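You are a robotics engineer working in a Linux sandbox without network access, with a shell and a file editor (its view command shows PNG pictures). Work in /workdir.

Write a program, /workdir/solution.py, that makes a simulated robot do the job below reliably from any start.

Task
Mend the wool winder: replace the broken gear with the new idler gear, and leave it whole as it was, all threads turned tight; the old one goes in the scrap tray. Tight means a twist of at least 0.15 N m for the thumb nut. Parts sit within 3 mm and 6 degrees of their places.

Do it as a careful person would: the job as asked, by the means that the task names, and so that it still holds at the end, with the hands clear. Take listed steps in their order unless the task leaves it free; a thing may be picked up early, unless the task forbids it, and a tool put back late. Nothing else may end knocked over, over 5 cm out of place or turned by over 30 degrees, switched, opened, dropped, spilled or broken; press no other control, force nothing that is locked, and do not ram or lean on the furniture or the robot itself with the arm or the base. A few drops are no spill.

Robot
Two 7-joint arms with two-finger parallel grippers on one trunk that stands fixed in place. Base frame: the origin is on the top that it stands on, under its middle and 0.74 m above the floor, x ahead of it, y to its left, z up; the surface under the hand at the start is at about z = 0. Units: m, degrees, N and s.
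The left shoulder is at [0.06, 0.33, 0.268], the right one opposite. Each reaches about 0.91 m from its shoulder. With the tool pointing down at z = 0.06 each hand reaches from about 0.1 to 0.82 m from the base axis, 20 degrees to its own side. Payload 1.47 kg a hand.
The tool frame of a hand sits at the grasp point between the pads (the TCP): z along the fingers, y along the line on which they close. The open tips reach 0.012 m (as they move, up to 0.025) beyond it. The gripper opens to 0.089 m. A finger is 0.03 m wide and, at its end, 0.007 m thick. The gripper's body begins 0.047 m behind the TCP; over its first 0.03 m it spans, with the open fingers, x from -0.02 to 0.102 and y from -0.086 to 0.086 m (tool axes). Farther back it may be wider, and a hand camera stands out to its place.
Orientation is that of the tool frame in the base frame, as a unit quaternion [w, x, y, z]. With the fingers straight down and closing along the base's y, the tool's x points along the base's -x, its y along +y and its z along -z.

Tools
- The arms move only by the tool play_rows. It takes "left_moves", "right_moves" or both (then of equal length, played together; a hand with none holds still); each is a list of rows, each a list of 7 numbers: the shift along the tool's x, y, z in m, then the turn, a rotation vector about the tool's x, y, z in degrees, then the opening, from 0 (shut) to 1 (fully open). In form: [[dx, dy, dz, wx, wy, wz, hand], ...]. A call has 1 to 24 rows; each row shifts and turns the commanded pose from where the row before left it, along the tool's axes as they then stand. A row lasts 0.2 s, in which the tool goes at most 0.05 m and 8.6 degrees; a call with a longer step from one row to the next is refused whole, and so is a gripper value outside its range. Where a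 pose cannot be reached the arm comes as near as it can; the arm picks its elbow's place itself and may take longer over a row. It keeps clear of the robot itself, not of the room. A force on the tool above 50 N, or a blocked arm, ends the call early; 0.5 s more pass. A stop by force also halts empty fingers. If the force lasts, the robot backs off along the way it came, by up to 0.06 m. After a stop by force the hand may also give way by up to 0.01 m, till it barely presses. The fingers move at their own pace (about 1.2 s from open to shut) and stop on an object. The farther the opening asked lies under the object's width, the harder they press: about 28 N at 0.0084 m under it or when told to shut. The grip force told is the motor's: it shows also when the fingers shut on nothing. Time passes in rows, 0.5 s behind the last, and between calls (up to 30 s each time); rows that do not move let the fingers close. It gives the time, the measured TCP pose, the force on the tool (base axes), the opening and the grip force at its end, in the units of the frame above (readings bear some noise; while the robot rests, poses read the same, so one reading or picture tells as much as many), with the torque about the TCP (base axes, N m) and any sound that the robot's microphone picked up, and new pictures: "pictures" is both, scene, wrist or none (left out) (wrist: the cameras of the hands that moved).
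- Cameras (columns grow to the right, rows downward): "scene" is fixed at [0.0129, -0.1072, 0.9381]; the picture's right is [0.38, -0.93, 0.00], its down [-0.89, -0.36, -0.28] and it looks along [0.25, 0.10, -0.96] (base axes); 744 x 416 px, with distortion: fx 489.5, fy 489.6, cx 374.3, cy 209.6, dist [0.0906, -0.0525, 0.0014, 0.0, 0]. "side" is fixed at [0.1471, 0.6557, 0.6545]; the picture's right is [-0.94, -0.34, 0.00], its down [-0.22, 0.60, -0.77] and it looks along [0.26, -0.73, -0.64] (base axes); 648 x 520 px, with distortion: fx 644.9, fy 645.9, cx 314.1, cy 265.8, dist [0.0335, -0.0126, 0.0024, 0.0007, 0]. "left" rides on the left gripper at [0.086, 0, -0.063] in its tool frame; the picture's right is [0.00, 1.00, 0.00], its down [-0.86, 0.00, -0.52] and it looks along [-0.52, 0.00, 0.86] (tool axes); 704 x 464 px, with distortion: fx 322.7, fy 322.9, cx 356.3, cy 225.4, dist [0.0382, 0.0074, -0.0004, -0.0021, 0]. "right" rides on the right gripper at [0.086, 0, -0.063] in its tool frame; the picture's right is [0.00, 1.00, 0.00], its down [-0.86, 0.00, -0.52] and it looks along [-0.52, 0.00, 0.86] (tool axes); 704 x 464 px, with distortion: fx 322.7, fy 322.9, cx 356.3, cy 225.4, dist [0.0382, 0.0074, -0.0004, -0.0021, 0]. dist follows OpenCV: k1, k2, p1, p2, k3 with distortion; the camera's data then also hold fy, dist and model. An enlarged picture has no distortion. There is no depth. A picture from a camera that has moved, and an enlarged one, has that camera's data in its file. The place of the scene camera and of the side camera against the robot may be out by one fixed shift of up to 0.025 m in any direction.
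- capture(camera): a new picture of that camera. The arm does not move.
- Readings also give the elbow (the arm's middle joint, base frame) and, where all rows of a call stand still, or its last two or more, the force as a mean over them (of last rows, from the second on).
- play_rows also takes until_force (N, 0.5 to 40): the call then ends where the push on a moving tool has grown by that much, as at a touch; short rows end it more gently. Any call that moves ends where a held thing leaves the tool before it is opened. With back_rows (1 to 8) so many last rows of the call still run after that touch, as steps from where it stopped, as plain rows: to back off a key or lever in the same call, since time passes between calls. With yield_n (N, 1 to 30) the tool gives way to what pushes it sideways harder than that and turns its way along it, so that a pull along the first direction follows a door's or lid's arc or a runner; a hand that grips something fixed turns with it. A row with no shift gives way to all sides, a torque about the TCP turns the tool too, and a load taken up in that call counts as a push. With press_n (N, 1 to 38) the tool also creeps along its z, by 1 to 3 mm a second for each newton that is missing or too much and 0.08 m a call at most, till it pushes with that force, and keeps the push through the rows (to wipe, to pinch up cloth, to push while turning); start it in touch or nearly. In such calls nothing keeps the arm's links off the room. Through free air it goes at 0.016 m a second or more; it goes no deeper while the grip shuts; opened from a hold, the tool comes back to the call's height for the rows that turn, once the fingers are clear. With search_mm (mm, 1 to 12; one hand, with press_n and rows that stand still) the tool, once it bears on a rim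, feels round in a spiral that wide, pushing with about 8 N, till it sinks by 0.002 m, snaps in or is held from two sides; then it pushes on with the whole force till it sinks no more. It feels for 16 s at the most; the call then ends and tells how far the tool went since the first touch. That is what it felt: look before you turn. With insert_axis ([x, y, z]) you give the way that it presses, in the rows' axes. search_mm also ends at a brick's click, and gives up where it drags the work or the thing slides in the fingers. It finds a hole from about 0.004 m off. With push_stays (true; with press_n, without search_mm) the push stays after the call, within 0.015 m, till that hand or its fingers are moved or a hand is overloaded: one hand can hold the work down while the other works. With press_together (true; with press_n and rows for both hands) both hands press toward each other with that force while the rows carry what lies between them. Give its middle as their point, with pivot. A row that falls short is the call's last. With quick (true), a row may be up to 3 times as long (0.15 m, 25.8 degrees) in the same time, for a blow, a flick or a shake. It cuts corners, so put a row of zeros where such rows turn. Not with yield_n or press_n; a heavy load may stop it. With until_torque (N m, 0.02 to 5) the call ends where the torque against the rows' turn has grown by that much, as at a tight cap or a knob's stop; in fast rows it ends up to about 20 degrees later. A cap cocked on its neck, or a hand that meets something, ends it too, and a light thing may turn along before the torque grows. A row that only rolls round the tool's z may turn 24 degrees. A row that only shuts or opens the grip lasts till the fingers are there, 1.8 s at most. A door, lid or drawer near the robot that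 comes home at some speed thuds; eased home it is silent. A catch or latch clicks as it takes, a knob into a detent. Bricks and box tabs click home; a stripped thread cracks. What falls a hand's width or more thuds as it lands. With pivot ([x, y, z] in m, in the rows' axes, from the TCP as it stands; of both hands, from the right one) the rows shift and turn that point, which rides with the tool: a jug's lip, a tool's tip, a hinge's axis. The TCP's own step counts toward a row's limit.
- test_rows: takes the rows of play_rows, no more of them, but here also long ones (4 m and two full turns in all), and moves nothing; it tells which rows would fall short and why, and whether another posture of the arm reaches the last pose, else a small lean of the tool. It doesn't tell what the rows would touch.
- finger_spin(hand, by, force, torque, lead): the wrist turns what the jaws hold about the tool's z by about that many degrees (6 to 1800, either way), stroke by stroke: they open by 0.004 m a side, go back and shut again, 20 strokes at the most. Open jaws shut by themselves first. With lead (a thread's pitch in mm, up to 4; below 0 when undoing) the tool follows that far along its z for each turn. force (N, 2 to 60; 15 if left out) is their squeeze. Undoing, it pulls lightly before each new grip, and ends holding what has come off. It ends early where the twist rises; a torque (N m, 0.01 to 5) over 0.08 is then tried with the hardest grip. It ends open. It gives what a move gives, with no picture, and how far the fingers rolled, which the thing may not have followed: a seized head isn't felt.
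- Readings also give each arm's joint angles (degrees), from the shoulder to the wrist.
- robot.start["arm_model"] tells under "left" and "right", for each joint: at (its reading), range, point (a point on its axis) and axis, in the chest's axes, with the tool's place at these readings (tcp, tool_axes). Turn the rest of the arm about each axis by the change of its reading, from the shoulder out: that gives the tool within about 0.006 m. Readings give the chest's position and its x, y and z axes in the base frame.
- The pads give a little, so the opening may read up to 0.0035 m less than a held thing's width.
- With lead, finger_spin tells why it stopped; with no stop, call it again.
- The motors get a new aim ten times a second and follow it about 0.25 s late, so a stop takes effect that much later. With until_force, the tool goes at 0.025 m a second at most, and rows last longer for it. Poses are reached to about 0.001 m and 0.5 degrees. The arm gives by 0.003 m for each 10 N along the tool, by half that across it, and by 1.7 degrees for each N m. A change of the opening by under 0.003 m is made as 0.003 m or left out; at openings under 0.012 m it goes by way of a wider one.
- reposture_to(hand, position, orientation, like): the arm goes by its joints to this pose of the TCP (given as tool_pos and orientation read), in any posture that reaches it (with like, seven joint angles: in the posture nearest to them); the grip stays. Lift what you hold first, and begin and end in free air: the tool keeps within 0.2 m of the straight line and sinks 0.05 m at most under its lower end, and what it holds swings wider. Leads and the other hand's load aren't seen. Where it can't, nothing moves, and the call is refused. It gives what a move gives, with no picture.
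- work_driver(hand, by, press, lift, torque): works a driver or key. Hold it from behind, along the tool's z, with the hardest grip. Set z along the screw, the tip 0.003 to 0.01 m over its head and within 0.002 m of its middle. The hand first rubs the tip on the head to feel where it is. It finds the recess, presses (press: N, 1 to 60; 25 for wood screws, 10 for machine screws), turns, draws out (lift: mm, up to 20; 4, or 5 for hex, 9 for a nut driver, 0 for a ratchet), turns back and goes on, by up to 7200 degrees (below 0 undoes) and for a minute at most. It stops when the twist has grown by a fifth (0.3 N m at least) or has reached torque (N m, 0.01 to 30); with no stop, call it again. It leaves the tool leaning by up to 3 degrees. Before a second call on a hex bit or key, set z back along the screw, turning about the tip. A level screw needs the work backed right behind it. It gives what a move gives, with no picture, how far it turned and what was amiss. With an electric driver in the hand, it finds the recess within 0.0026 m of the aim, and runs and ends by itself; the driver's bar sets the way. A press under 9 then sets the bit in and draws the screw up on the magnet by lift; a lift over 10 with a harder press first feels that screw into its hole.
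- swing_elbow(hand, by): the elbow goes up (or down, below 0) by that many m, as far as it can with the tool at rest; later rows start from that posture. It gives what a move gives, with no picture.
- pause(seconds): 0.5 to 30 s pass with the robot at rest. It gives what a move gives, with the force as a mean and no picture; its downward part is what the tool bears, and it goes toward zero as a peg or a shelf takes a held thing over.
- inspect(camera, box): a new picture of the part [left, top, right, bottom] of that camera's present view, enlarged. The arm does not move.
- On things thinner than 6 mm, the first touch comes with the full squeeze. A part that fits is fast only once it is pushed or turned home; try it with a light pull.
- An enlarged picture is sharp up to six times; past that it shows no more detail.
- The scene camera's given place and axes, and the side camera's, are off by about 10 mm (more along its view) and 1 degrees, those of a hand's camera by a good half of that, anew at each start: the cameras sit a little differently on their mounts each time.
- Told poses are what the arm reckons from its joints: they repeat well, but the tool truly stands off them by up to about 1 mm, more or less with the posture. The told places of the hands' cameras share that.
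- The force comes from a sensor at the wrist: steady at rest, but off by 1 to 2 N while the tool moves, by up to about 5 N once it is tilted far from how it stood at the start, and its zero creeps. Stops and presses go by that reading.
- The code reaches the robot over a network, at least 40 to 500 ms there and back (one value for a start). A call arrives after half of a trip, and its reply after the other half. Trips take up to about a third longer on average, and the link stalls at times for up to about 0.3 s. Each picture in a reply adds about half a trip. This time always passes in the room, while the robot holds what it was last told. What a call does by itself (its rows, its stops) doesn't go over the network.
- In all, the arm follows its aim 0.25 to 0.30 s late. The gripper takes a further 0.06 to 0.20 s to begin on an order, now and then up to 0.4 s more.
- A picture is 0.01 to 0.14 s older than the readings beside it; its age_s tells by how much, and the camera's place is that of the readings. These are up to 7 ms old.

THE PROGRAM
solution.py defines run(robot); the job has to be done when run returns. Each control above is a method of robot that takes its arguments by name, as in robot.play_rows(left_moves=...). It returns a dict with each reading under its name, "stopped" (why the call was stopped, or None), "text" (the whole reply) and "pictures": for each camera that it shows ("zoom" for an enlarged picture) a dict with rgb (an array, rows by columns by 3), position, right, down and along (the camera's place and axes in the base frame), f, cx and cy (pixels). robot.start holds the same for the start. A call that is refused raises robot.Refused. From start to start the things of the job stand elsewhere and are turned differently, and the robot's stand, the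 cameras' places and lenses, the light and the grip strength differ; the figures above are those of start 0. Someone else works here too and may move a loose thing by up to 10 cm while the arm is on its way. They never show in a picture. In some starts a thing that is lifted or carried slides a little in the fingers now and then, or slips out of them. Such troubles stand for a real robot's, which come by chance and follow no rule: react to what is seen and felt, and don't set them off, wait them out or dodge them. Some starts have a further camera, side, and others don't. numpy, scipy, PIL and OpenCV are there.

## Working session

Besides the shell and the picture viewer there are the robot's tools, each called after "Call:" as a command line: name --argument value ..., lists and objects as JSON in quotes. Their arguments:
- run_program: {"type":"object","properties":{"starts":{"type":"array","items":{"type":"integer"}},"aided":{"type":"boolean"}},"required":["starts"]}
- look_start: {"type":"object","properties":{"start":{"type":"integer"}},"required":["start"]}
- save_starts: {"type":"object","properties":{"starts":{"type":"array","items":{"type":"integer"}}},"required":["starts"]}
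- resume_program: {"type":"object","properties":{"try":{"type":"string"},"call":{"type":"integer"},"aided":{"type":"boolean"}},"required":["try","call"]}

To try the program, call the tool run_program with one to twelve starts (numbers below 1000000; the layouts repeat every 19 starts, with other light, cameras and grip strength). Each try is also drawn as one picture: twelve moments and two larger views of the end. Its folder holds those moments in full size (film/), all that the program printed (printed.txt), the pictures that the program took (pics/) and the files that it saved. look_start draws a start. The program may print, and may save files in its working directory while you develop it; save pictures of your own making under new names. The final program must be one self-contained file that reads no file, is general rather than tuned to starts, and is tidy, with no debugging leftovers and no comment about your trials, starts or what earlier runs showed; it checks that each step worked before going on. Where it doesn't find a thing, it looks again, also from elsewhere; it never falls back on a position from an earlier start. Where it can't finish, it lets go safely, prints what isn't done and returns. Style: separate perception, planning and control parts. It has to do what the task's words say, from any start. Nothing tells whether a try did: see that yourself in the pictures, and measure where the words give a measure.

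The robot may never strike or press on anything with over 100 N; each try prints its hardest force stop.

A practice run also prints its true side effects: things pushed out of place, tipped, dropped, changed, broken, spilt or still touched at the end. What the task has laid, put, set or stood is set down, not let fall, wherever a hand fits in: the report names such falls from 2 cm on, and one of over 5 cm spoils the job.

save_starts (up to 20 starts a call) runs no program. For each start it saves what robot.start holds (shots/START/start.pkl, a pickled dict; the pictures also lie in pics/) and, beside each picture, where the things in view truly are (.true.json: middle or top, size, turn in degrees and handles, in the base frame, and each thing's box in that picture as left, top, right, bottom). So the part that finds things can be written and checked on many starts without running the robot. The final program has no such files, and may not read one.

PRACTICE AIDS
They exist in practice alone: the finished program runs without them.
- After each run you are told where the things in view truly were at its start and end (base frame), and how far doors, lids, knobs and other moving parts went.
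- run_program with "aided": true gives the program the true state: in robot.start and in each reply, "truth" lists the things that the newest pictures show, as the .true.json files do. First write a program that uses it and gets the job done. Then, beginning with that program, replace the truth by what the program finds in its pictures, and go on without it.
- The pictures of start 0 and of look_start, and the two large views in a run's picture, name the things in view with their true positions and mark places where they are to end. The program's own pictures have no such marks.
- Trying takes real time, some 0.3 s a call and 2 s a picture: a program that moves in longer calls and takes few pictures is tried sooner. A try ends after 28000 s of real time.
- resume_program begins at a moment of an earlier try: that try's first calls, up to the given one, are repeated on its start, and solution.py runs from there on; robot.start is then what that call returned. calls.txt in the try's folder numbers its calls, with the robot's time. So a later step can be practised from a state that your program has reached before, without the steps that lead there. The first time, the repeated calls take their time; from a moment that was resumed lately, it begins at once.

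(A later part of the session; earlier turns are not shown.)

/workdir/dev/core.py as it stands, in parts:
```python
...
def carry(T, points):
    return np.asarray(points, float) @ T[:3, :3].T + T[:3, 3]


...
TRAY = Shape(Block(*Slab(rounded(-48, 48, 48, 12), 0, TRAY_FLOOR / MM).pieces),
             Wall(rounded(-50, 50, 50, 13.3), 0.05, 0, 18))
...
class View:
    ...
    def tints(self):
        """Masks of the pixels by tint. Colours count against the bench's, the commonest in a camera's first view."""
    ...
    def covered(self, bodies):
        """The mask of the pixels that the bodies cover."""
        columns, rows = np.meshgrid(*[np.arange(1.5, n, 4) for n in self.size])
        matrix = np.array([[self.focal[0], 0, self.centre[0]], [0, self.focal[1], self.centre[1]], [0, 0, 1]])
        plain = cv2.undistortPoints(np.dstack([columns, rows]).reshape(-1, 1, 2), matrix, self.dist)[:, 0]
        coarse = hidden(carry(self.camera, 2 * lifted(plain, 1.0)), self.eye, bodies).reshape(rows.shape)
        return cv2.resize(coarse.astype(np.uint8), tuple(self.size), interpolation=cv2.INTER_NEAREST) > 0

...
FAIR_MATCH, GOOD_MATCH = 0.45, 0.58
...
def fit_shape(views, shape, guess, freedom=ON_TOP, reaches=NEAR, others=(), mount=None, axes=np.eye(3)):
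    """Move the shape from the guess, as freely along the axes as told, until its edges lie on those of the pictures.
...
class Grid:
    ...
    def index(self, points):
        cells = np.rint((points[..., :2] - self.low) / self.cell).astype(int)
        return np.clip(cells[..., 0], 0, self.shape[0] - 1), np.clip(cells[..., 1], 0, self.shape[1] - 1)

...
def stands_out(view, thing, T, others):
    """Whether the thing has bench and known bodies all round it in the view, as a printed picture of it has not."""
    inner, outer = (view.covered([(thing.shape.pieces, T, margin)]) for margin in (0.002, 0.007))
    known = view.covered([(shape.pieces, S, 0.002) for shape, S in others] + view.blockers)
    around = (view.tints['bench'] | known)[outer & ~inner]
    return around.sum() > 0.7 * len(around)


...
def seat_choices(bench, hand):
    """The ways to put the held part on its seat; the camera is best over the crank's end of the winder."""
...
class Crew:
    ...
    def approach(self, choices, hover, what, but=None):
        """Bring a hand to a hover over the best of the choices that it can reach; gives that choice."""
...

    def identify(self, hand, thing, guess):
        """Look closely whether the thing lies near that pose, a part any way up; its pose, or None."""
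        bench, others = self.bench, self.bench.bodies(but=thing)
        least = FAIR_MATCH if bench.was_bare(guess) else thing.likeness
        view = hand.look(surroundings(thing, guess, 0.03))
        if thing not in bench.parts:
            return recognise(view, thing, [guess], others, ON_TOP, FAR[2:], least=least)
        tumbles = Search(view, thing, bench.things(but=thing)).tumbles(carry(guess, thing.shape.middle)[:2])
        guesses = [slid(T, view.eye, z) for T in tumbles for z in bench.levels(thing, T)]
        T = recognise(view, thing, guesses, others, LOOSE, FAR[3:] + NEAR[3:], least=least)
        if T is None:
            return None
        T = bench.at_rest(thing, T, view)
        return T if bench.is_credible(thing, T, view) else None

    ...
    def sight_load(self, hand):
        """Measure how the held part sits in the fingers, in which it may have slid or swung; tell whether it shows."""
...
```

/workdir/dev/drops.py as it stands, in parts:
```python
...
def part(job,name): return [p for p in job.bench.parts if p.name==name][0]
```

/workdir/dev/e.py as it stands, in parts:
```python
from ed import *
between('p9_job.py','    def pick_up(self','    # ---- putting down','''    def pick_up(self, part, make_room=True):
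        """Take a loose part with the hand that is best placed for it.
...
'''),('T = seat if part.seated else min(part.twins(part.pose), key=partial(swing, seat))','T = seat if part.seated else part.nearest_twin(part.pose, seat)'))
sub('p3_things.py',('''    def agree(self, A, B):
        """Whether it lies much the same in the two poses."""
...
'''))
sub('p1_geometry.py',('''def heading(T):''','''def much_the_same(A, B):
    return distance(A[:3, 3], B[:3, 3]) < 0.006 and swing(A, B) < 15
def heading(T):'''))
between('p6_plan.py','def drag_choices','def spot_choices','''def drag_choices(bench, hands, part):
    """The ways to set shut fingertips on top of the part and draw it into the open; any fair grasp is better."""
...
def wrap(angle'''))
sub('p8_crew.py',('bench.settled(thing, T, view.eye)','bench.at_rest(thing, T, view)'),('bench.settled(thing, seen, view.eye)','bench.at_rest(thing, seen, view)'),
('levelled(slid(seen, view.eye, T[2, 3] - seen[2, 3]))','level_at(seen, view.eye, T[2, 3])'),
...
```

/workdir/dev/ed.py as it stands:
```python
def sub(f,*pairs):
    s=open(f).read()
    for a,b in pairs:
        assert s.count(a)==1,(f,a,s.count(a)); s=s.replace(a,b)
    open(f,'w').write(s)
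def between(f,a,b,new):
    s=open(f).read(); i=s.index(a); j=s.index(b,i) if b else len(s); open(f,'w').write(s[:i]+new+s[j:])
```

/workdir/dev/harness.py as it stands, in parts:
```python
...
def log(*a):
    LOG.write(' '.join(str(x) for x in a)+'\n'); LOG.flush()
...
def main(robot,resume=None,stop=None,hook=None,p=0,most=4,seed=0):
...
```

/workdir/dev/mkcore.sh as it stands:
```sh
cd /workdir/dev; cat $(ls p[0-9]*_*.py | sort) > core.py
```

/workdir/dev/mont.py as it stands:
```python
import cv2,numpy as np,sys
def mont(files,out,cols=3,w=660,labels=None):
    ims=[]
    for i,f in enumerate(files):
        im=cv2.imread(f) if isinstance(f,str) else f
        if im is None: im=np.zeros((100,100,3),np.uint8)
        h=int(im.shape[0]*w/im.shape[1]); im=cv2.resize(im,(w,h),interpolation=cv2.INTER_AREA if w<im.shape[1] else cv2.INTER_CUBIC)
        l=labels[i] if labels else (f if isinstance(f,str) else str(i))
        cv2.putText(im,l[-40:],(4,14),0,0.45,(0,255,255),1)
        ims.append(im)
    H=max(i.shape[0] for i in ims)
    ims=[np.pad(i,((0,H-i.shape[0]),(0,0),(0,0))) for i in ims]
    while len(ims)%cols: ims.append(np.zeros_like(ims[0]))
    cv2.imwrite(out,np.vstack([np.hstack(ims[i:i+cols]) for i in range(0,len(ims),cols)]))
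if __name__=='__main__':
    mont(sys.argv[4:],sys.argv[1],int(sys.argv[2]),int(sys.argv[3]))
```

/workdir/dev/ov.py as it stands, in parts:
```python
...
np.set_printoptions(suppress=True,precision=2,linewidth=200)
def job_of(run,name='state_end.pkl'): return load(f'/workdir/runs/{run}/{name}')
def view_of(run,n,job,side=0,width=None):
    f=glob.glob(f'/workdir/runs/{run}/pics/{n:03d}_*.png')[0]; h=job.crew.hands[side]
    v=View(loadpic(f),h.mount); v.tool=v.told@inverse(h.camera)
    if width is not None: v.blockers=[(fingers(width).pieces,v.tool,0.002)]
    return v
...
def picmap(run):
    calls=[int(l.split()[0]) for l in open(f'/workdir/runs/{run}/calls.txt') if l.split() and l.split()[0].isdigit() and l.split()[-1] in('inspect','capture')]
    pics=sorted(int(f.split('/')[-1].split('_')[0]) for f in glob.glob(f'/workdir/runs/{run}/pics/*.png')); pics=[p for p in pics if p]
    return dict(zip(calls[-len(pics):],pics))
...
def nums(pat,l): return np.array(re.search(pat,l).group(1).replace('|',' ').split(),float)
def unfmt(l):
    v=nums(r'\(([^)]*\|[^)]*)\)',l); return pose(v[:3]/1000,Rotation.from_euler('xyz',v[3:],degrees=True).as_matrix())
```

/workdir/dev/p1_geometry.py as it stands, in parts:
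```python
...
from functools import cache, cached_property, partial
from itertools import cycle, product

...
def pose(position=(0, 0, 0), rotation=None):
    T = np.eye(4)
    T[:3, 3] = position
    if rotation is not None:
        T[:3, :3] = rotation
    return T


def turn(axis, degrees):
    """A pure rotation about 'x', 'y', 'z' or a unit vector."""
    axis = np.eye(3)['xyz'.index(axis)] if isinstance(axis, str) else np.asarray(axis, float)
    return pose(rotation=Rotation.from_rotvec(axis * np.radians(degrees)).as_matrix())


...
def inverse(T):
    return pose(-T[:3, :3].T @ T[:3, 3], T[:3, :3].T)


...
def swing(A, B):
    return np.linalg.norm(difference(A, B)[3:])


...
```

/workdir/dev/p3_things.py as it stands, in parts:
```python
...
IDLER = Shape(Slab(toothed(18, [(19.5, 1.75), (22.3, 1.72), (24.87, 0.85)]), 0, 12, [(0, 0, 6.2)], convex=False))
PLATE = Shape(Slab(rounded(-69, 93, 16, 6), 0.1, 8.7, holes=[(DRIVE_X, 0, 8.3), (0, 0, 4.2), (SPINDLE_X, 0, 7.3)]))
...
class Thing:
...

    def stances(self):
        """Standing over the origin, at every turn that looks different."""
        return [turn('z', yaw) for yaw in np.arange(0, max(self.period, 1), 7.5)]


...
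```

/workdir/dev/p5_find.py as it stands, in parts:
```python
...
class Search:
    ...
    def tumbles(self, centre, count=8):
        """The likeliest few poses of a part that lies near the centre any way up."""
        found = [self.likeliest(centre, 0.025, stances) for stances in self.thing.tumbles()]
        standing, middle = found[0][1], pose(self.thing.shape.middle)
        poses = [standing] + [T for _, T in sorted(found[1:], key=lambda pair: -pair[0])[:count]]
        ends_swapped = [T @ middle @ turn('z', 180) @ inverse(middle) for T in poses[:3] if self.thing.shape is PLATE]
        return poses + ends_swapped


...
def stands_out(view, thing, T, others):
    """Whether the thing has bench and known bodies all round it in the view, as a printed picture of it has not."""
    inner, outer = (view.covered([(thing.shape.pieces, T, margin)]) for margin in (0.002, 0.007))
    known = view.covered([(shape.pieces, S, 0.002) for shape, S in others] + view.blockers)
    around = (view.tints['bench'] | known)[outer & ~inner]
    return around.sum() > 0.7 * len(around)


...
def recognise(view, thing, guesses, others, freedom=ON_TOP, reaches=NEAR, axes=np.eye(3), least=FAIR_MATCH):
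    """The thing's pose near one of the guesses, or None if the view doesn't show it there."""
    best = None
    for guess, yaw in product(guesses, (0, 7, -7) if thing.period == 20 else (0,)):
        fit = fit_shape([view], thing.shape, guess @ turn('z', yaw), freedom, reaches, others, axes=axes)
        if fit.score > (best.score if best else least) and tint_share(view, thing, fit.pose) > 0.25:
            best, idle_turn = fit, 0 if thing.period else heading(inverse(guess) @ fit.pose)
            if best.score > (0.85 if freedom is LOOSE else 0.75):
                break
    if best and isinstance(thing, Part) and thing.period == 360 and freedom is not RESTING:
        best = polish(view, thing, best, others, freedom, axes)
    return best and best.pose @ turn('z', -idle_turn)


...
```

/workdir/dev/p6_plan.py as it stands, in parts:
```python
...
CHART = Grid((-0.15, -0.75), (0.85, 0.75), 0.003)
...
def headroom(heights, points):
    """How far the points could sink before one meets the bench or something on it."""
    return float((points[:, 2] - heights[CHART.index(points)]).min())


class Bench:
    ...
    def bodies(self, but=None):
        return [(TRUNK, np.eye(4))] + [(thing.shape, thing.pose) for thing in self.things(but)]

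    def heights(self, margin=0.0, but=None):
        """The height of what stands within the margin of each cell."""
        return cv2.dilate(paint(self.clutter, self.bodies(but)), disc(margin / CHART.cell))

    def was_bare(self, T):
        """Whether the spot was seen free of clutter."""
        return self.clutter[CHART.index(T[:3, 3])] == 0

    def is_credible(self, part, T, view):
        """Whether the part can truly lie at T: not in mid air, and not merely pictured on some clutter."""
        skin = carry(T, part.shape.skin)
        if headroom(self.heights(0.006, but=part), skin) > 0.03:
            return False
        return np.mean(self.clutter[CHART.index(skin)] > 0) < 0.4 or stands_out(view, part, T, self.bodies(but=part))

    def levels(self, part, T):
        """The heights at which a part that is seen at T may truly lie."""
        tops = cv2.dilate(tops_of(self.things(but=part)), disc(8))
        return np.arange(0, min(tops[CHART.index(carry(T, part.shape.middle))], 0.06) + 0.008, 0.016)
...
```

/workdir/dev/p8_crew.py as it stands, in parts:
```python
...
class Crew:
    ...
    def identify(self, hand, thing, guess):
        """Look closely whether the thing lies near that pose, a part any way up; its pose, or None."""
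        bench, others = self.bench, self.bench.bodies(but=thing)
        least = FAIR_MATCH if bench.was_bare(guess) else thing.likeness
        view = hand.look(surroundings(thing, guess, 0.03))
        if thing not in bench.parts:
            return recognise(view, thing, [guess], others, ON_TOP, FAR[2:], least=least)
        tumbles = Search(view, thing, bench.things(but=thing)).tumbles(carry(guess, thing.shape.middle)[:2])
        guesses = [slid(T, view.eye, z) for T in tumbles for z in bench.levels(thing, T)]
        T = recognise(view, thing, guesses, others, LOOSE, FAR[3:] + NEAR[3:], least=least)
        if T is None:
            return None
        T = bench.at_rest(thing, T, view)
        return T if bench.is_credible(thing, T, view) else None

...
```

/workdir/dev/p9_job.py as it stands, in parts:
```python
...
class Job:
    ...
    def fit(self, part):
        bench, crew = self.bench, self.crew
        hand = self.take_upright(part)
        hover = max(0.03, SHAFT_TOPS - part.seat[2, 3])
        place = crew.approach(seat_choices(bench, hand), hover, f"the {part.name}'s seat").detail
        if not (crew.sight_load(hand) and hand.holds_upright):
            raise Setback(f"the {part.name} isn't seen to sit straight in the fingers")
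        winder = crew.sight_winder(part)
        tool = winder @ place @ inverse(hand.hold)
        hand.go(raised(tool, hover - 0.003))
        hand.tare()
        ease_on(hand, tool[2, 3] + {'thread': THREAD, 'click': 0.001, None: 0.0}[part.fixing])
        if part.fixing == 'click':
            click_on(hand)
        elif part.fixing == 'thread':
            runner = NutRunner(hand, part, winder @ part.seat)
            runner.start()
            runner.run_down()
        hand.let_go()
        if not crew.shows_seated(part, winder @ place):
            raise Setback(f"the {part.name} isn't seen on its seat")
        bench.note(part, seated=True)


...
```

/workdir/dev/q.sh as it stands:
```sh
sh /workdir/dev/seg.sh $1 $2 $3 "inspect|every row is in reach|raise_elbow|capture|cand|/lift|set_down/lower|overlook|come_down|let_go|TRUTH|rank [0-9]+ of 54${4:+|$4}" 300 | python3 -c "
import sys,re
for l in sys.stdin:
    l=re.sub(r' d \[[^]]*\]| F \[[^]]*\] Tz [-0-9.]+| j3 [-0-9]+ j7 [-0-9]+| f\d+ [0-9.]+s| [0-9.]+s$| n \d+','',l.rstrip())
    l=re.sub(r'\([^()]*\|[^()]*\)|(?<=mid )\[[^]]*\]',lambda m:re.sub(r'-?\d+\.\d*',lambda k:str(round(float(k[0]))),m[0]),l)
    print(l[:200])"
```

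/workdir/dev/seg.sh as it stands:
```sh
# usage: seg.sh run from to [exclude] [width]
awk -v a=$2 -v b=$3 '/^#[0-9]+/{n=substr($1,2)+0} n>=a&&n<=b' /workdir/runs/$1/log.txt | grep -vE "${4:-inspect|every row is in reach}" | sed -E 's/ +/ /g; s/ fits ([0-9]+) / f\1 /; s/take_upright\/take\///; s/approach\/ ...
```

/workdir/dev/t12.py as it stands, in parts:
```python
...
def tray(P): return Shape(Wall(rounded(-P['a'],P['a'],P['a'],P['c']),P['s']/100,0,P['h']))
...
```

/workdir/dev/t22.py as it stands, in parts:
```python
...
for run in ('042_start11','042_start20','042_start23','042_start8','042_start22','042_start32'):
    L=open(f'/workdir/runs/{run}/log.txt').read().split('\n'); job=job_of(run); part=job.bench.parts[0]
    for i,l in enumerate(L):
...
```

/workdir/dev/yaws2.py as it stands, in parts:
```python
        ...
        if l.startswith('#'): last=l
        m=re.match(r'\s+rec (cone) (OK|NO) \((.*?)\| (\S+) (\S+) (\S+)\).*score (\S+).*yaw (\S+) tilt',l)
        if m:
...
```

```bash
cd /workdir/dev; cat > t25.py <<'E'
from ov import *
import os
def ring_share(view,thing,T,others):
    inner, outer = (view.covered([(thing.shape.pieces, T, margin)]) for margin in (0.002, 0.007))
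    known = view.covered([(shape.pieces, S, 0.002) for shape, S in others] + view.blockers)
    a=(view.tints['bench'] | known)[outer & ~inner]; return a.mean() if len(a) else -1
out={}
for run in sorted(os.listdir('/workdir/runs')):
    if not (run[:3] in('058','053','051','050','049','048','046','045') and os.path.exists(f'/workdir/runs/{run}/state01.pkl')): continue
    try: job=job_of(run,'state01.pkl'); pm=picmap(run)
    except Exception as e: print(run,e); continue
    call=None
    for l in open(f'/workdir/runs/{run}/log.txt'):
        if l.startswith('#'): call=(int(l.split()[0][1:]),0 if ' right' in l else 1) if 'identify' in l and 'inspect' in l else None
        elif call and l.startswith('    rec') and ' OK ' in l and 'tray' not in l:
            name=l[8:l.index(' OK ')]; part=[p for p in job.bench.parts if p.name==name][0]; T=unfmt(l)
            v=view_of(run,pm[call[0]],job,call[1],0.088)
            ok='?'
            if 'TRUE' in l: ok=bool(np.linalg.norm((nums(r'mid \[([^]]*)\]',l)-nums(r'TRUE \[([^]]*)\]',l))[:2])<15)
            out.setdefault((name,ok),[]).append((round(ring_share(v,part,T,[(job.bench.winder.shape,job.bench.winder.pose),(TRAY,job.bench.tray.pose)]),2)))
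for k in sorted(out,key=str): print(k,*sorted(out[k]))
E
python3 t25.py 2>&1 | tail -20
```

```text
('bridge plate', False) 0.0 0.48 0.49 0.56 0.58 0.83 0.89 0.96 0.98 1.0
('bridge plate', True) 0.81 0.91 0.95 0.98 0.98 0.99 1.0 1.0 1.0 1.0 1.0 1.0 1.0 1.0 1.0 1.0 1.0 1.0 1.0
('broken gear', True) 1.0 1.0 1.0
('cone', True) 0.94 0.99 0.99 0.99 0.99 1.0 1.0 1.0 1.0 1.0
('crank', True) 0.98 1.0 1.0 1.0
('new gear', True) 0.75 1.0 1.0 1.0 1.0 1.0 1.0 1.0 1.0 1.0 1.0 1.0 1.0 1.0 1.0 1.0 1.0 1.0
('thumb nut', True) 0.85 1.0 1.0 1.0 1.0 1.0 1.0 1.0 1.0 1.0 1.0 1.0 1.0 1.0 1.0 1.0
```

```bash
cd /workdir; sed -i 's/around.sum() > 0.7 \* len(around)/around.sum() > 0.65 * len(around)/' dev/p5_find.py; sh dev/mkcore.sh; ls runs/053_start3002/*.pkl runs/053_start3003/*.pkl runs/058_start3010/set*.pkl | xargs -n1 basename | tr '\n' ' '; cat > solution.py <<'E'
import sys; sys.path.insert(0,'/workdir/dev'); import harness
def run(robot): harness.main(robot,resume='/workdir/runs/058_start3010/setback267.pkl',stop=8)
E
```

```text
state00.pkl state01.pkl state02.pkl state03.pkl state04.pkl state05.pkl state06.pkl state07.pkl state08.pkl state09.pkl state10.pkl state11.pkl state12.pkl state_end.pkl state00.pkl state01.pkl state02.pkl state03.pkl state_end.pkl setback226.pkl setback246.pkl setback267.pkl setback293.pkl setback305.pkl setback362.pkl setback378.pkl 
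```

Call:
resume_program --try "058_start3010" --call 267 --aided true

```text
start 3010: the program ran to its end; ended at 1156 s after 347 calls; force stops 0; side effects: none; picture: runs/059_start3010/film.png
truly, at the start (base frame, m): drive gear middle [0.315, 0.095, 0.043], turned -90.0 degrees; spindle gear middle [0.315, 0.011, 0.042], turned -90.0 degrees; idler gear middle [0.068, 0.189, 0.006], turned 30.0 degrees; bridge plate middle [0.315, 0.059, 0.036], turned -90.0 degrees; thumb nut middle [0.315, 0.047, 0.048], turned -90.0 degrees; crank middle [0.315, 0.108, 0.077], turned -90.0 degrees; winding cone middle [0.315, 0.007, 0.104], turned -90.0 degrees; broken gear middle [0.315, 0.047, 0.024], turned -90.0 degrees; dish top [0.238, -0.181, 0.004], turned -86.0 degrees; wool winder leaflet middle [0.487, 0.084, 0.133], turned -90.0 degrees; finial middle [0.305, 0.39, 0.015], turned 180.0 degrees; bust section middle [0.358, 0.5, 0.04], turned -100.0 degrees; padded arm middle [0.222, 0.454, 0.007], turned -93.0 degrees; scrap tray middle [0.238, -0.181, 0.009], turned -86.0 degrees
truly, at the end (base frame, m): drive gear middle [0.315, 0.095, 0.043], turned -90.0 degrees; spindle gear middle [0.315, 0.011, 0.042], turned -89.0 degrees; idler gear middle [0.315, 0.047, 0.024], turned 68.0 degrees; bridge plate middle [0.344, -0.049, 0.077], turned -145.0 degrees; thumb nut middle [0.355, -0.252, 0.007], turned 62.0 degrees; crank middle [0.198, -0.055, 0.019], turned -135.0 degrees; winding cone middle [0.15, 0.041, 0.048], turned -135.0 degrees; broken gear middle [0.237, -0.18, 0.01], turned -135.0 degrees; dish top [0.237, -0.18, 0.004], turned -86.0 degrees; bust section middle [0.358, 0.5, 0.04], turned -100.0 degrees;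 padded arm middle [0.224, 0.534, 0.007], turned -86.0 degrees; padded arm middle [0.222, 0.454, 0.007], turned -93.0 degrees; finial middle [0.305, 0.39, 0.015], turned 180.0 degrees; dress form foot middle [0.285, 0.65, 0.013], turned -90.0 degrees
#351 Setback: the bridge plate can't be got hold of.
#378 Setback: no hand can get at the bridge plate.
#443 Setback: no hand can get at the bridge plate.
#449 Setback: no hand can get at the bridge plate.
#519 Setback: the bridge plate can't be got hold of.
#584 Setback: the bridge plate can't be got hold of.
#614 Setback: the left hand fell short of its goal.
GAVE UP at fit the bridge plate
```

```bash
cd /workdir; cp dev/core.py solution.py; sh dev/q.sh 059_start3010 267 310 "fit winder|rec (crank|cone|broken|thumb)" | cut -c1-150 | head -30; python3 - <<'E'
import sys; sys.path.insert(0,'/workdir/dev')
from ov import *
import os
print(sorted(os.listdir('/workdir/runs/059_start3010/pics'))[:24])
E
```

```text
 rec bridge plate NO (460 -124 74 | -97 27 162) score 0.37 tint 0.95 mid [ 449 -125 68] T[344. -49. 77.] yaw -145.0 tilt 113
 rec bridge plate NO (506 -150 47 | -73 24 161) score 0.30 tint 1.00 mid [ 493 -150 44] T[344. -49. 77.] yaw -145.0 tilt 113
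 rec bridge plate OK (316 85 125 | 18 31 -80) score 0.47 tint 0.70 mid [317 72 122 ] T[344. -49. 77.] yaw -145.0 tilt 113
 rank 276 of 330 ('r (314 62 133 | -17 -27 98) pen 3.4 str 0.6', (-1, -28))
#276 522s fit/pick_up/go r (298 59 363 | -11 -11 176) w 48.8/0
#277 526s fit/pick_up/go r (297 61 190 | -17 -27 98) w 48.8/0
 rec bridge plate NO (317 81 123 | 22 25 -80) score 0.30 tint 0.31 mid [318 69 121] T[344. -49. 77.] yaw -145.0 tilt 113
 rec bridge plate OK (396 246 45 | -57 35 78) score 0.83 tint 0.99 mid [395 258 40] T[344. -49. 77.] yaw -145.0 tilt 113
 rank 110 of 152 ('r (376 171 138 | 0 0 0) pen 45.0 str 0.6', '')
#282 536s fit/pick_up/go r (297 62 198 | -6 -11 -103) w 0.0/22
#283 541s fit/pick_up/go r (375 170 197 | 0 0 0) w 0.0/22
 rec bridge plate NO (384 216 66 | -61 34 76) score 0.32 tint 0.86 mid [383 227 62] T[344. -49. 77.] yaw -145.0 tilt 113
 rec bridge plate NO (316 133 137 | -57 44 -74) score 0.37 tint 0.22 mid [322 124 130] T[344. -49. 77.] yaw -145.0 tilt 113
 rec bridge plate NO (462 312 18 | -15 -2 -151) score 0.48 tint 0.87 mid [452 306 23] T[344. -49. 77.] yaw -145.0 tilt 113
 rec bridge plate OK (396 224 -24 | -69 4 -88) score 0.96 tint 0.35 mid [401 212 -23] T[344. -49. 77.] yaw -145.0 tilt 113
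 rank 2 of 106 ('r (371 261 65 | 0 0 0) pen 47.0 str 2.5', '')
#290 554s fit/pick_up/go r (371 261 126 | 0 0 0) w 0.0/22
 rec bridge plate OK (382 215 11 | -62 8 -85) score 0.96 tint 0.30 mid [386 204 12] T[344. -49. 77.] yaw -145.0 tilt 113
 rank 53 of 140 ('r (370 274 76 | 0 0 -80) pen 45.0 str 2.5', '')
#293 559s fit/pick_up/go r (370 273 136 | 0 0 -80) w 0.0/22
 rec bridge plate OK (380 213 28 | -77 17 -86) score 0.71 tint 0.76 mid [385 201 26] T[344. -49. 77.] yaw -145.0 tilt 113
 rank 51 of 120 ('l (373 277 101 | 0 0 100) pen 48.0 str 0.0', '')
#295 fit/pick_up/approach/park/travel/reaches test_rows right hand would fall short: row 3, 4, 5, 6 (row 3: the arm is stretched; short by 0.032 m and
#296 fit/pick_up/approach/park/travel/reaches test_rows right hand would fall short: row 2, 3, 4, 5, 6, 7, 8, 9, 10, 11 (row 2: the arm is stretched; 
#297 fit/pick_up/approach/park/travel/reaches test_rows right hand would fall short: row 2, 3, 4, 5 (row 2: the arm is stretched; short by 0.005 m and
#298 562s fit/pick_up/approach/park/reposture r (369 273 263 | 0 0 -80) w 0.0/21 OOR
#299 565s fit/pick_up/approach/park/reposture r (270 -520 400 | 0 0 180) w 0.0/21
#301 569s fit/pick_up/go l (372 278 160 | 0 0 100) w 0.0/22
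 rec bridge plate OK (380 220 44 | -88 38 -88) score 0.70 tint 0.66 mid [385 211 37] T[344. -49. 77.] yaw -145.0 tilt 113
 rank 35 of 122 ('r (380 262 135 | 0 45 -120) pen 51.0 str 0.0', '')
['313_right.json', '313_right.png', '314_zoom.json', '314_zoom.png', '315_zoom.json', '315_zoom.png', '317_zoom.json', '317_zoom.png', '318_zoom.json', '318_zoom.png', '322_zoom.json', '322_zoom.png', '323_right.json', '323_right.png', '324_zoom.json', '324_zoom.png', '329_zoom.json', '329_zoom.png', '330_right.json', '330_right.png', '331_zoom.json', '331_zoom.png', '332_zoom.json', '332_zoom.png']
```

```bash
cd /workdir; P=runs/059_start3010/pics; python3 dev/mont.py dev/m.png 3 460 $P/313_right.png $P/314_zoom.png $P/317_zoom.png $P/323_right.png $P/324_zoom.png $P/330_right.png
```

```text
(no output)
```

View /workdir/dev/m.png

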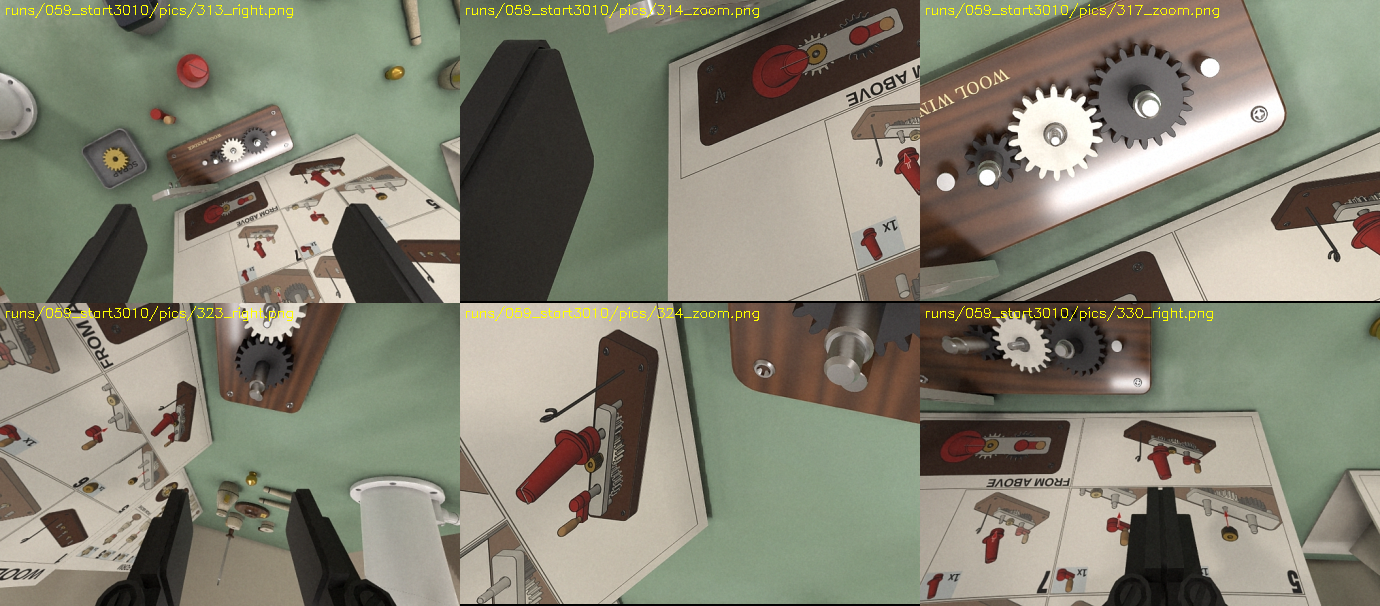

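```bash
cd /workdir/dev; cat > t26.py <<'E'
from ov import *
import os
out={}
for run in sorted(os.listdir('/workdir/runs')):
    if not (run[:3]>='040' and os.path.exists(f'/workdir/runs/{run}/log.txt')): continue
    call=None
    for l in open(f'/workdir/runs/{run}/log.txt'):
        if l.startswith('#'): call='identify' in l and 'inspect' in l
        elif call and l.startswith('    rec') and ' OK ' in l and 'TRUE' in l:
            name=l[8:l.index(' OK ')]
            ok=bool(np.linalg.norm((nums(r'mid \[([^]]*)\]',l)-nums(r'TRUE \[([^]]*)\]',l))[:2])<15)
            out.setdefault((name,ok),[]).append(float(re.search(r'score (\S+)',l)[1]))
for k in sorted(out,key=str): print(k,len(out[k]),*sorted(out[k])[:22])
E
python3 t26.py
```

```text
('bridge plate', False) 49 0.46 0.47 0.47 0.48 0.48 0.48 0.48 0.49 0.5 0.51 0.53 0.56 0.58 0.59 0.61 0.66 0.67 0.7 0.72 0.73 0.74 0.75
('bridge plate', True) 28 0.46 0.62 0.64 0.66 0.67 0.75 0.76 0.82 0.82 0.83 0.84 0.84 0.85 0.86 0.86 0.88 0.89 0.9 0.9 0.91 0.92 0.93
('broken gear', True) 3 0.8 0.86 0.87
('cone', True) 44 0.55 0.55 0.58 0.6 0.67 0.69 0.7 0.7 0.7 0.71 0.71 0.73 0.73 0.74 0.74 0.75 0.76 0.77 0.77 0.79 0.79 0.79
('crank', True) 4 0.85 0.86 0.87 0.9
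('new gear', True) 33 0.83 0.84 0.84 0.84 0.84 0.84 0.85 0.87 0.87 0.87 0.88 0.88 0.88 0.88 0.88 0.89 0.89 0.89 0.9 0.9 0.9 0.9
('scrap tray', True) 30 0.64 0.69 0.71 0.75 0.78 0.82 0.84 0.85 0.87 0.88 0.89 0.89 0.91 0.91 0.91 0.91 0.92 0.92 0.92 0.92 0.92 0.93
('thumb nut', True) 32 0.59 0.61 0.61 0.62 0.64 0.64 0.69 0.7 0.7 0.71 0.71 0.71 0.72 0.74 0.74 0.75 0.75 0.78 0.78 0.8 0.84 0.84
```

```bash
cd /workdir/dev; python3 - <<'E'
from ed import sub
sub('p6_plan.py',('''    def was_bare(self, T):
        """Whether the spot was seen free of clutter."""
        return self.clutter[CHART.index(T[:3, 3])] == 0

    def is_credible(self, part, T, view):
        """Whether the part can truly lie at T: not in mid air, and not merely pictured on some clutter."""
        skin = carry(T, part.shape.skin)
        if headroom(self.heights(0.006, but=part), skin) > 0.03:
            return False
        return np.mean(self.clutter[CHART.index(skin)] > 0) < 0.4 or stands_out(view, part, T, self.bodies(but=part))
''','''    def was_bare(self, T):
        """Whether the spot was seen free of clutter."""
        return self.clutter[CHART.index(T[:3, 3])] == 0

    def may_mislead(self, thing, T):
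        """Whether something else may pass for the thing there: clutter, or for a pale thing any paper or glare."""
        return thing.tint == 'pale' or not self.was_bare(T)

    def is_credible(self, part, T, view):
        """Whether the part can truly lie at T, neither in mid air nor merely in print."""
        if headroom(self.heights(0.006, but=part), carry(T, part.shape.skin)) > 0.03:
            return False
        return not self.may_mislead(part, T) or stands_out(view, part, T, self.bodies(but=part))
'''))
sub('p8_crew.py',("least = FAIR_MATCH if bench.was_bare(guess) else thing.likeness","least = thing.likeness if bench.may_mislead(thing, guess) else FAIR_MATCH"))
E
sh mkcore.sh; cd ..; cat > solution.py <<'E'
import sys; sys.path.insert(0,'/workdir/dev'); import harness
def run(robot): harness.main(robot,resume='/workdir/runs/058_start3010/setback267.pkl',stop=8)
E
```

```text
(no output)
```

Call:
resume_program --try "058_start3010" --call 267 --aided true

```text
start 3010: the program ran to its end; ended at 933 s after 197 calls; force stops 0; side effects: none; picture: runs/060_start3010/film.png
truly, at the start (base frame, m): drive gear middle [0.315, 0.095, 0.043], turned -90.0 degrees; spindle gear middle [0.315, 0.011, 0.042], turned -90.0 degrees; idler gear middle [0.068, 0.189, 0.006], turned 30.0 degrees; bridge plate middle [0.315, 0.059, 0.036], turned -90.0 degrees; thumb nut middle [0.315, 0.047, 0.048], turned -90.0 degrees; crank middle [0.315, 0.108, 0.077], turned -90.0 degrees; winding cone middle [0.315, 0.007, 0.104], turned -90.0 degrees; broken gear middle [0.315, 0.047, 0.024], turned -90.0 degrees; dish top [0.238, -0.181, 0.004], turned -86.0 degrees; wool winder leaflet middle [0.487, 0.084, 0.133], turned -90.0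 degrees; finial middle [0.305, 0.39, 0.015], turned 180.0 degrees; bust section middle [0.358, 0.5, 0.04], turned -100.0 degrees; padded arm middle [0.222, 0.454, 0.007], turned -93.0 degrees; scrap tray middle [0.238, -0.181, 0.009], turned -86.0 degrees
truly, at the end (base frame, m): drive gear middle [0.315, 0.095, 0.043], turned -104.0 degrees; spindle gear middle [0.315, 0.011, 0.042], turned -107.0 degrees; idler gear middle [0.315, 0.047, 0.024], turned 83.0 degrees; bridge plate middle [0.464, -0.295, 0.005], turned 90.0 degrees; thumb nut middle [0.355, -0.252, 0.007], turned 62.0 degrees; crank middle [0.198, -0.055, 0.019], turned -135.0 degrees; winding cone middle [0.15, 0.041, 0.048], turned -135.0 degrees; broken gear middle [0.237, -0.18, 0.01], turned -135.0 degrees; dish top [0.237, -0.18, 0.004], turned -86.0 degrees; bust section middle [0.358, 0.5, 0.04], turned -100.0 degrees; padded arm middle [0.224, 0.534, 0.007], turned -86.0 degrees; padded arm middle [0.222, 0.454, 0.007], turned -93.0 degrees; finial middle [0.305, 0.39, 0.015], turned 180.0 degrees; dress form foot middle [0.285, 0.65, 0.013], turned -90.0 degrees
#320 Setback: the bridge plate stops 36 mm above its seat.
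#335 Setback: the bridge plate stops 36 mm above its seat.
#365 Setback: the bridge plate stops 35 mm above its seat.
#380 Setback: the bridge plate stops 36 mm above its seat.
#409 Setback: the bridge plate stops 36 mm above its seat.
#424 Setback: the bridge plate stops 36 mm above its seat.
#453 Setback: the bridge plate stops 36 mm above its seat.
GAVE UP at fit the bridge plate
```

```bash
cd /workdir; cp dev/core.py solution.py; sh dev/q.sh 060_start3010 267 322 "rec (crank|cone|broken|thumb)|feel_down|rank" | cut -c1-150 | head -50
```

```text
 rec bridge plate NO (439 -128 56 | -82 -27 -19) score 0.37 tint 0.95 mid [ 451 -127 62] T[344. -49. 77.] yaw -145.0 tilt 113
 rec bridge plate NO (507 -151 43 | -73 22 161) score 0.31 tint 1.00 mid [ 494 -152 40 ] T[344. -49. 77.] yaw -145.0 tilt 113
 rec bridge plate NO (328 101 81 | -38 -65 125) score 0.48 tint 0.89 mid [325 101 93] T[344. -49. 77.] yaw -145.0 tilt 113
 rec bridge plate NO (339 -46 94 | 8 26 -128) score 0.52 tint 0.62 mid [331 -56 93] T[344. -49. 77.] yaw -145.0 tilt 113
 rec bridge plate NO (510 -165 70 | 53 24 -42) score 0.33 tint 0.99 mid [ 517 -176 67] T[344. -49. 77.] yaw -145.0 tilt 113
 rec bridge plate NO (448 -127 50 | 31 -37 -19) score 0.35 tint 0.93 mid [ 454 -131 61] T[344. -49. 77.] yaw -145.0 tilt 113
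 rec bridge plate NO (341 68 36 | -15 -27 97) score 0.52 tint 0.86 mid [339 77 45] T[344. -49. 77.] yaw -145.0 tilt 113
 rec bridge plate OK (344 -45 66 | -35 -62 -144) score 0.71 tint 0.85 mid [343 -49 79] T[344. -49. 77.] yaw -145.0 tilt 113
#287 548s fit/pick_up/go r (335 -80 179 | -16 0 -175) w 48.8/0
 rec bridge plate OK (343 -45 65 | -34 -62 -145) score 0.63 tint 0.80 mid [343 -49 78] T[344. -49. 77.] yaw -145.0 tilt 113
 rec bridge plate OK (345 -44 65 | -39 -60 -146) score 0.63 tint 0.79 mid [344 -48 78] T[344. -49. 77.] yaw -145.0 tilt 113
#291 555s fit/pick_up/grasp/close_on/set_opening r (332 -61 122 | -16 0 -176) w 32.0/28
#294 563s fit/take_upright/set_down/go r (474 -293 70 | 11 58 -170) w 32.0/28
 rec bridge plate OK (533 -294 -1 | 2 -1 180) score 0.66 tint 0.96 mid [ 521 -294 3] T[ 520. -295. 5.] yaw 180.0 tilt 180
 fit winder (532 -294 -1 | 0 0 -180) score 0.65 mount
 fit winder (533 -294 -1 | 2 -1 180) score 0.66 mount
#301 578s fit/pick_up/go r (520 -295 87 | 0 0 180) w 48.4/0
 rec bridge plate OK (531 -294 0 | 0 0 180) score 0.57 tint 0.97 mid [ 519 -294 4] T[ 520. -295. 5.] yaw 180.0 tilt 180
 rec bridge plate OK (530 -295 0 | 0 0 180) score 0.57 tint 0.97 mid [ 518 -294 5] T[ 520. -295. 5.] yaw 180.0 tilt 180
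#306 585s fit/pick_up/grasp/close_on/set_opening r (519 -294 26 | 0 0 180) w 32.0/28
#309 592s fit/go r (312 57 102 | 0 0 90) w 32.0/28
 rec bridge plate OK (311 45 76 | 0 -1 90) score 0.59 tint 0.93 mid [311 57 80] T[313. 57. 80.] yaw 90.0 tilt 180
 fit winder (313 47 0 | 0 0 90) score 0.82 mount
#312 594s fit/go r (315 59 100 | 0 0 90) w 32.0/28
#313 595s fit/ease_on r (315 60 95 | 0 0 90) w 32.0/28 TOUCH
#317 617s fit/ease_on r (316 61 94 | 0 0 88) w 32.0/28 the right tool went since the first touch: [0.0008, 0.0015, -0.0002]
PRINT Setback: the bridge plate stops 36 mm above its seat.
 rec bridge plate OK (315 49 108 | 0 -1 89) score 0.53 tint 0.97 mid [315 61 113] T[317. 60. 113.] yaw 89.0 tilt 179
```

```bash
cd /workdir/dev; python3 - <<'E'
from ed import sub
sub('p3_things.py',('''    def stances(self):''','''    def near_misses(self, T):
        """T, and the poses that are easily taken for it: a gear's by part of a tooth, the plate's end for end."""
        if self.shape is PLATE:
            middle = pose(PLATE.middle)
            return [T, T @ middle @ turn('z', 180) @ inverse(middle)]
        return [T @ turn('z', yaw) for yaw in ((0, 7, -7) if self.shape is IDLER else (0,))]

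    def stances(self):'''))
sub('p5_find.py',('''        standing, middle = found[0][1], pose(self.thing.shape.middle)
        poses = [standing] + [T for _, T in sorted(found[1:], key=lambda pair: -pair[0])[:count]]
        ends_swapped = [T @ middle @ turn('z', 180) @ inverse(middle) for T in poses[:3] if self.thing.shape is PLATE]
        return poses + ends_swapped
''','''        return [T for _, T in found[:1] + sorted(found[1:], key=lambda pair: -pair[0])[:count]]
'''),('''    for guess, yaw in product(guesses, (0, 7, -7) if thing.period == 20 else (0,)):
        fit = fit_shape([view], thing.shape, guess @ turn('z', yaw), freedom, reaches, others, axes=axes)
''','''    for guess in chain.from_iterable(map(thing.near_misses, guesses)):
        fit = fit_shape([view], thing.shape, guess, freedom, reaches, others, axes=axes)
'''))
sub('p1_geometry.py',("import cycle, product","import chain, cycle, product"))
sub('p9_job.py',('''        place = crew.approach(seat_choices(bench, hand), hover, f"the {part.name}'s seat").detail
        if not (crew.sight_load(hand) and hand.holds_upright):
''','''        place, hold = crew.approach(seat_choices(bench, hand), hover, f"the {part.name}'s seat").detail, hand.hold
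        if not (crew.sight_load(hand) and hand.holds_upright and swing(hold, hand.hold) < 25):
'''))
E
sh mkcore.sh; cd ..; ls runs/060_start3010/*.pkl; cat > solution.py <<'E'
import sys; sys.path.insert(0,'/workdir/dev'); import harness
def run(robot): harness.main(robot,resume='/workdir/runs/060_start3010/setback320.pkl',stop=8)
E
grep -nE '^ *(5[0-9]|320) ' runs/060_start3010/calls.txt | cut -c1-60 | tail -3; tail -2 runs/060_start3010/calls.txt | cut -c1-80
```

```text
runs/060_start3010/setback320.pkl
runs/060_start3010/setback335.pkl
runs/060_start3010/setback365.pkl
runs/060_start3010/setback380.pkl
runs/060_start3010/setback409.pkl
runs/060_start3010/setback424.pkl
runs/060_start3010/setback453.pkl
runs/060_start3010/state07.pkl
runs/060_start3010/state_end.pkl
58:58 87.6 s swing_elbow
59:59 89.5 s play_rows
320:320 620.8 s play_rows
463 927.2 s test_rows
464 932.5 s play_rows
```

Call:
resume_program --try "060_start3010" --call 320 --aided true

```text
start 3010: the program ran to its end; ended at 645 s after 14 calls; force stops 0; side effects: none; picture: runs/061_start3010/film.png
truly, at the start (base frame, m): drive gear middle [0.315, 0.095, 0.043], turned -90.0 degrees; spindle gear middle [0.315, 0.011, 0.042], turned -90.0 degrees; idler gear middle [0.068, 0.189, 0.006], turned 30.0 degrees; bridge plate middle [0.315, 0.059, 0.036], turned -90.0 degrees; thumb nut middle [0.315, 0.047, 0.048], turned -90.0 degrees; crank middle [0.315, 0.108, 0.077], turned -90.0 degrees; winding cone middle [0.315, 0.007, 0.104], turned -90.0 degrees; broken gear middle [0.315, 0.047, 0.024], turned -90.0 degrees; dish top [0.238, -0.181, 0.004], turned -86.0 degrees; wool winder leaflet middle [0.487, 0.084, 0.133], turned -90.0 degrees; finial middle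 [0.305, 0.39, 0.015], turned 180.0 degrees; bust section middle [0.358, 0.5, 0.04], turned -100.0 degrees; padded arm middle [0.222, 0.454, 0.007], turned -93.0 degrees; scrap tray middle [0.238, -0.181, 0.009], turned -86.0 degrees
truly, at the end (base frame, m): drive gear middle [0.315, 0.095, 0.043], turned -91.0 degrees; spindle gear middle [0.315, 0.011, 0.042], turned -89.0 degrees; idler gear middle [0.315, 0.047, 0.024], turned 70.0 degrees; bridge plate middle [0.315, 0.059, 0.036], turned -90.0 degrees; thumb nut middle [0.355, -0.252, 0.007], turned 62.0 degrees; crank middle [0.198, -0.055, 0.019], turned -135.0 degrees; winding cone middle [0.15, 0.041, 0.048], turned -135.0 degrees; broken gear middle [0.237, -0.18, 0.01], turned -135.0 degrees; dish top [0.237, -0.18, 0.004], turned -86.0 degrees; wool winder leaflet middle [0.487, 0.084, 0.133], turned -90.0 degrees; scrap tray middle [0.237, -0.18, 0.009], turned -86.0 degrees; finial middle [0.305, 0.39, 0.015], turned 180.0 degrees; bust section middle [0.358, 0.5, 0.04], turned -100.0 degrees; padded arm middle [0.224, 0.534, 0.007], turned -86.0 degrees; padded arm middle [0.222, 0.454, 0.007], turned -93.0 degrees; dress form foot middle [0.285, 0.65, 0.013], turned -90.0 degrees
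```

```bash
cd /workdir; cp dev/core.py solution.py; python3 - <<'E'
import sys,os; sys.path.insert(0,'/workdir/dev')
from ov import *
run='058_start3010'; pm=picmap(run); call=None; fs=[]
for l in open(f'/workdir/runs/{run}/log.txt'):
    if l.startswith('#'): call=int(l.split()[0][1:]) if 'inspect' in l and 'confirm' in l else None
    elif call and 'rec bridge plate OK' in l and call<262: fs.append((l.split()[-1],glob.glob(f'/workdir/runs/{run}/pics/{pm[call]:03d}_*.png')[0]))
print(fs)
os.system('python3 dev/mont.py dev/m.png 2 600 '+fs[0][1]+' '+fs[-1][1])
E
```

```text
[('0', '/workdir/runs/058_start3010/pics/173_zoom.png'), ('0', '/workdir/runs/058_start3010/pics/260_zoom.png'), ('0', '/workdir/runs/058_start3010/pics/274_zoom.png'), ('180', '/workdir/runs/058_start3010/pics/296_zoom.png')]
```

View /workdir/dev/m.png

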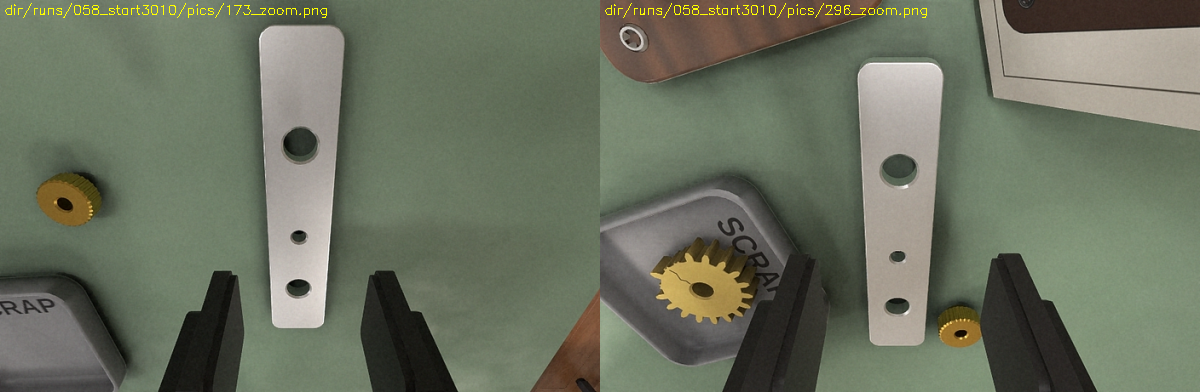

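```bash
cd /workdir; cat > solution.py <<'E'
import sys; sys.path.insert(0,'/workdir/dev'); import harness
def run(robot): harness.main(robot,p=0.15,most=3)
E
```

```text
(no output)
```

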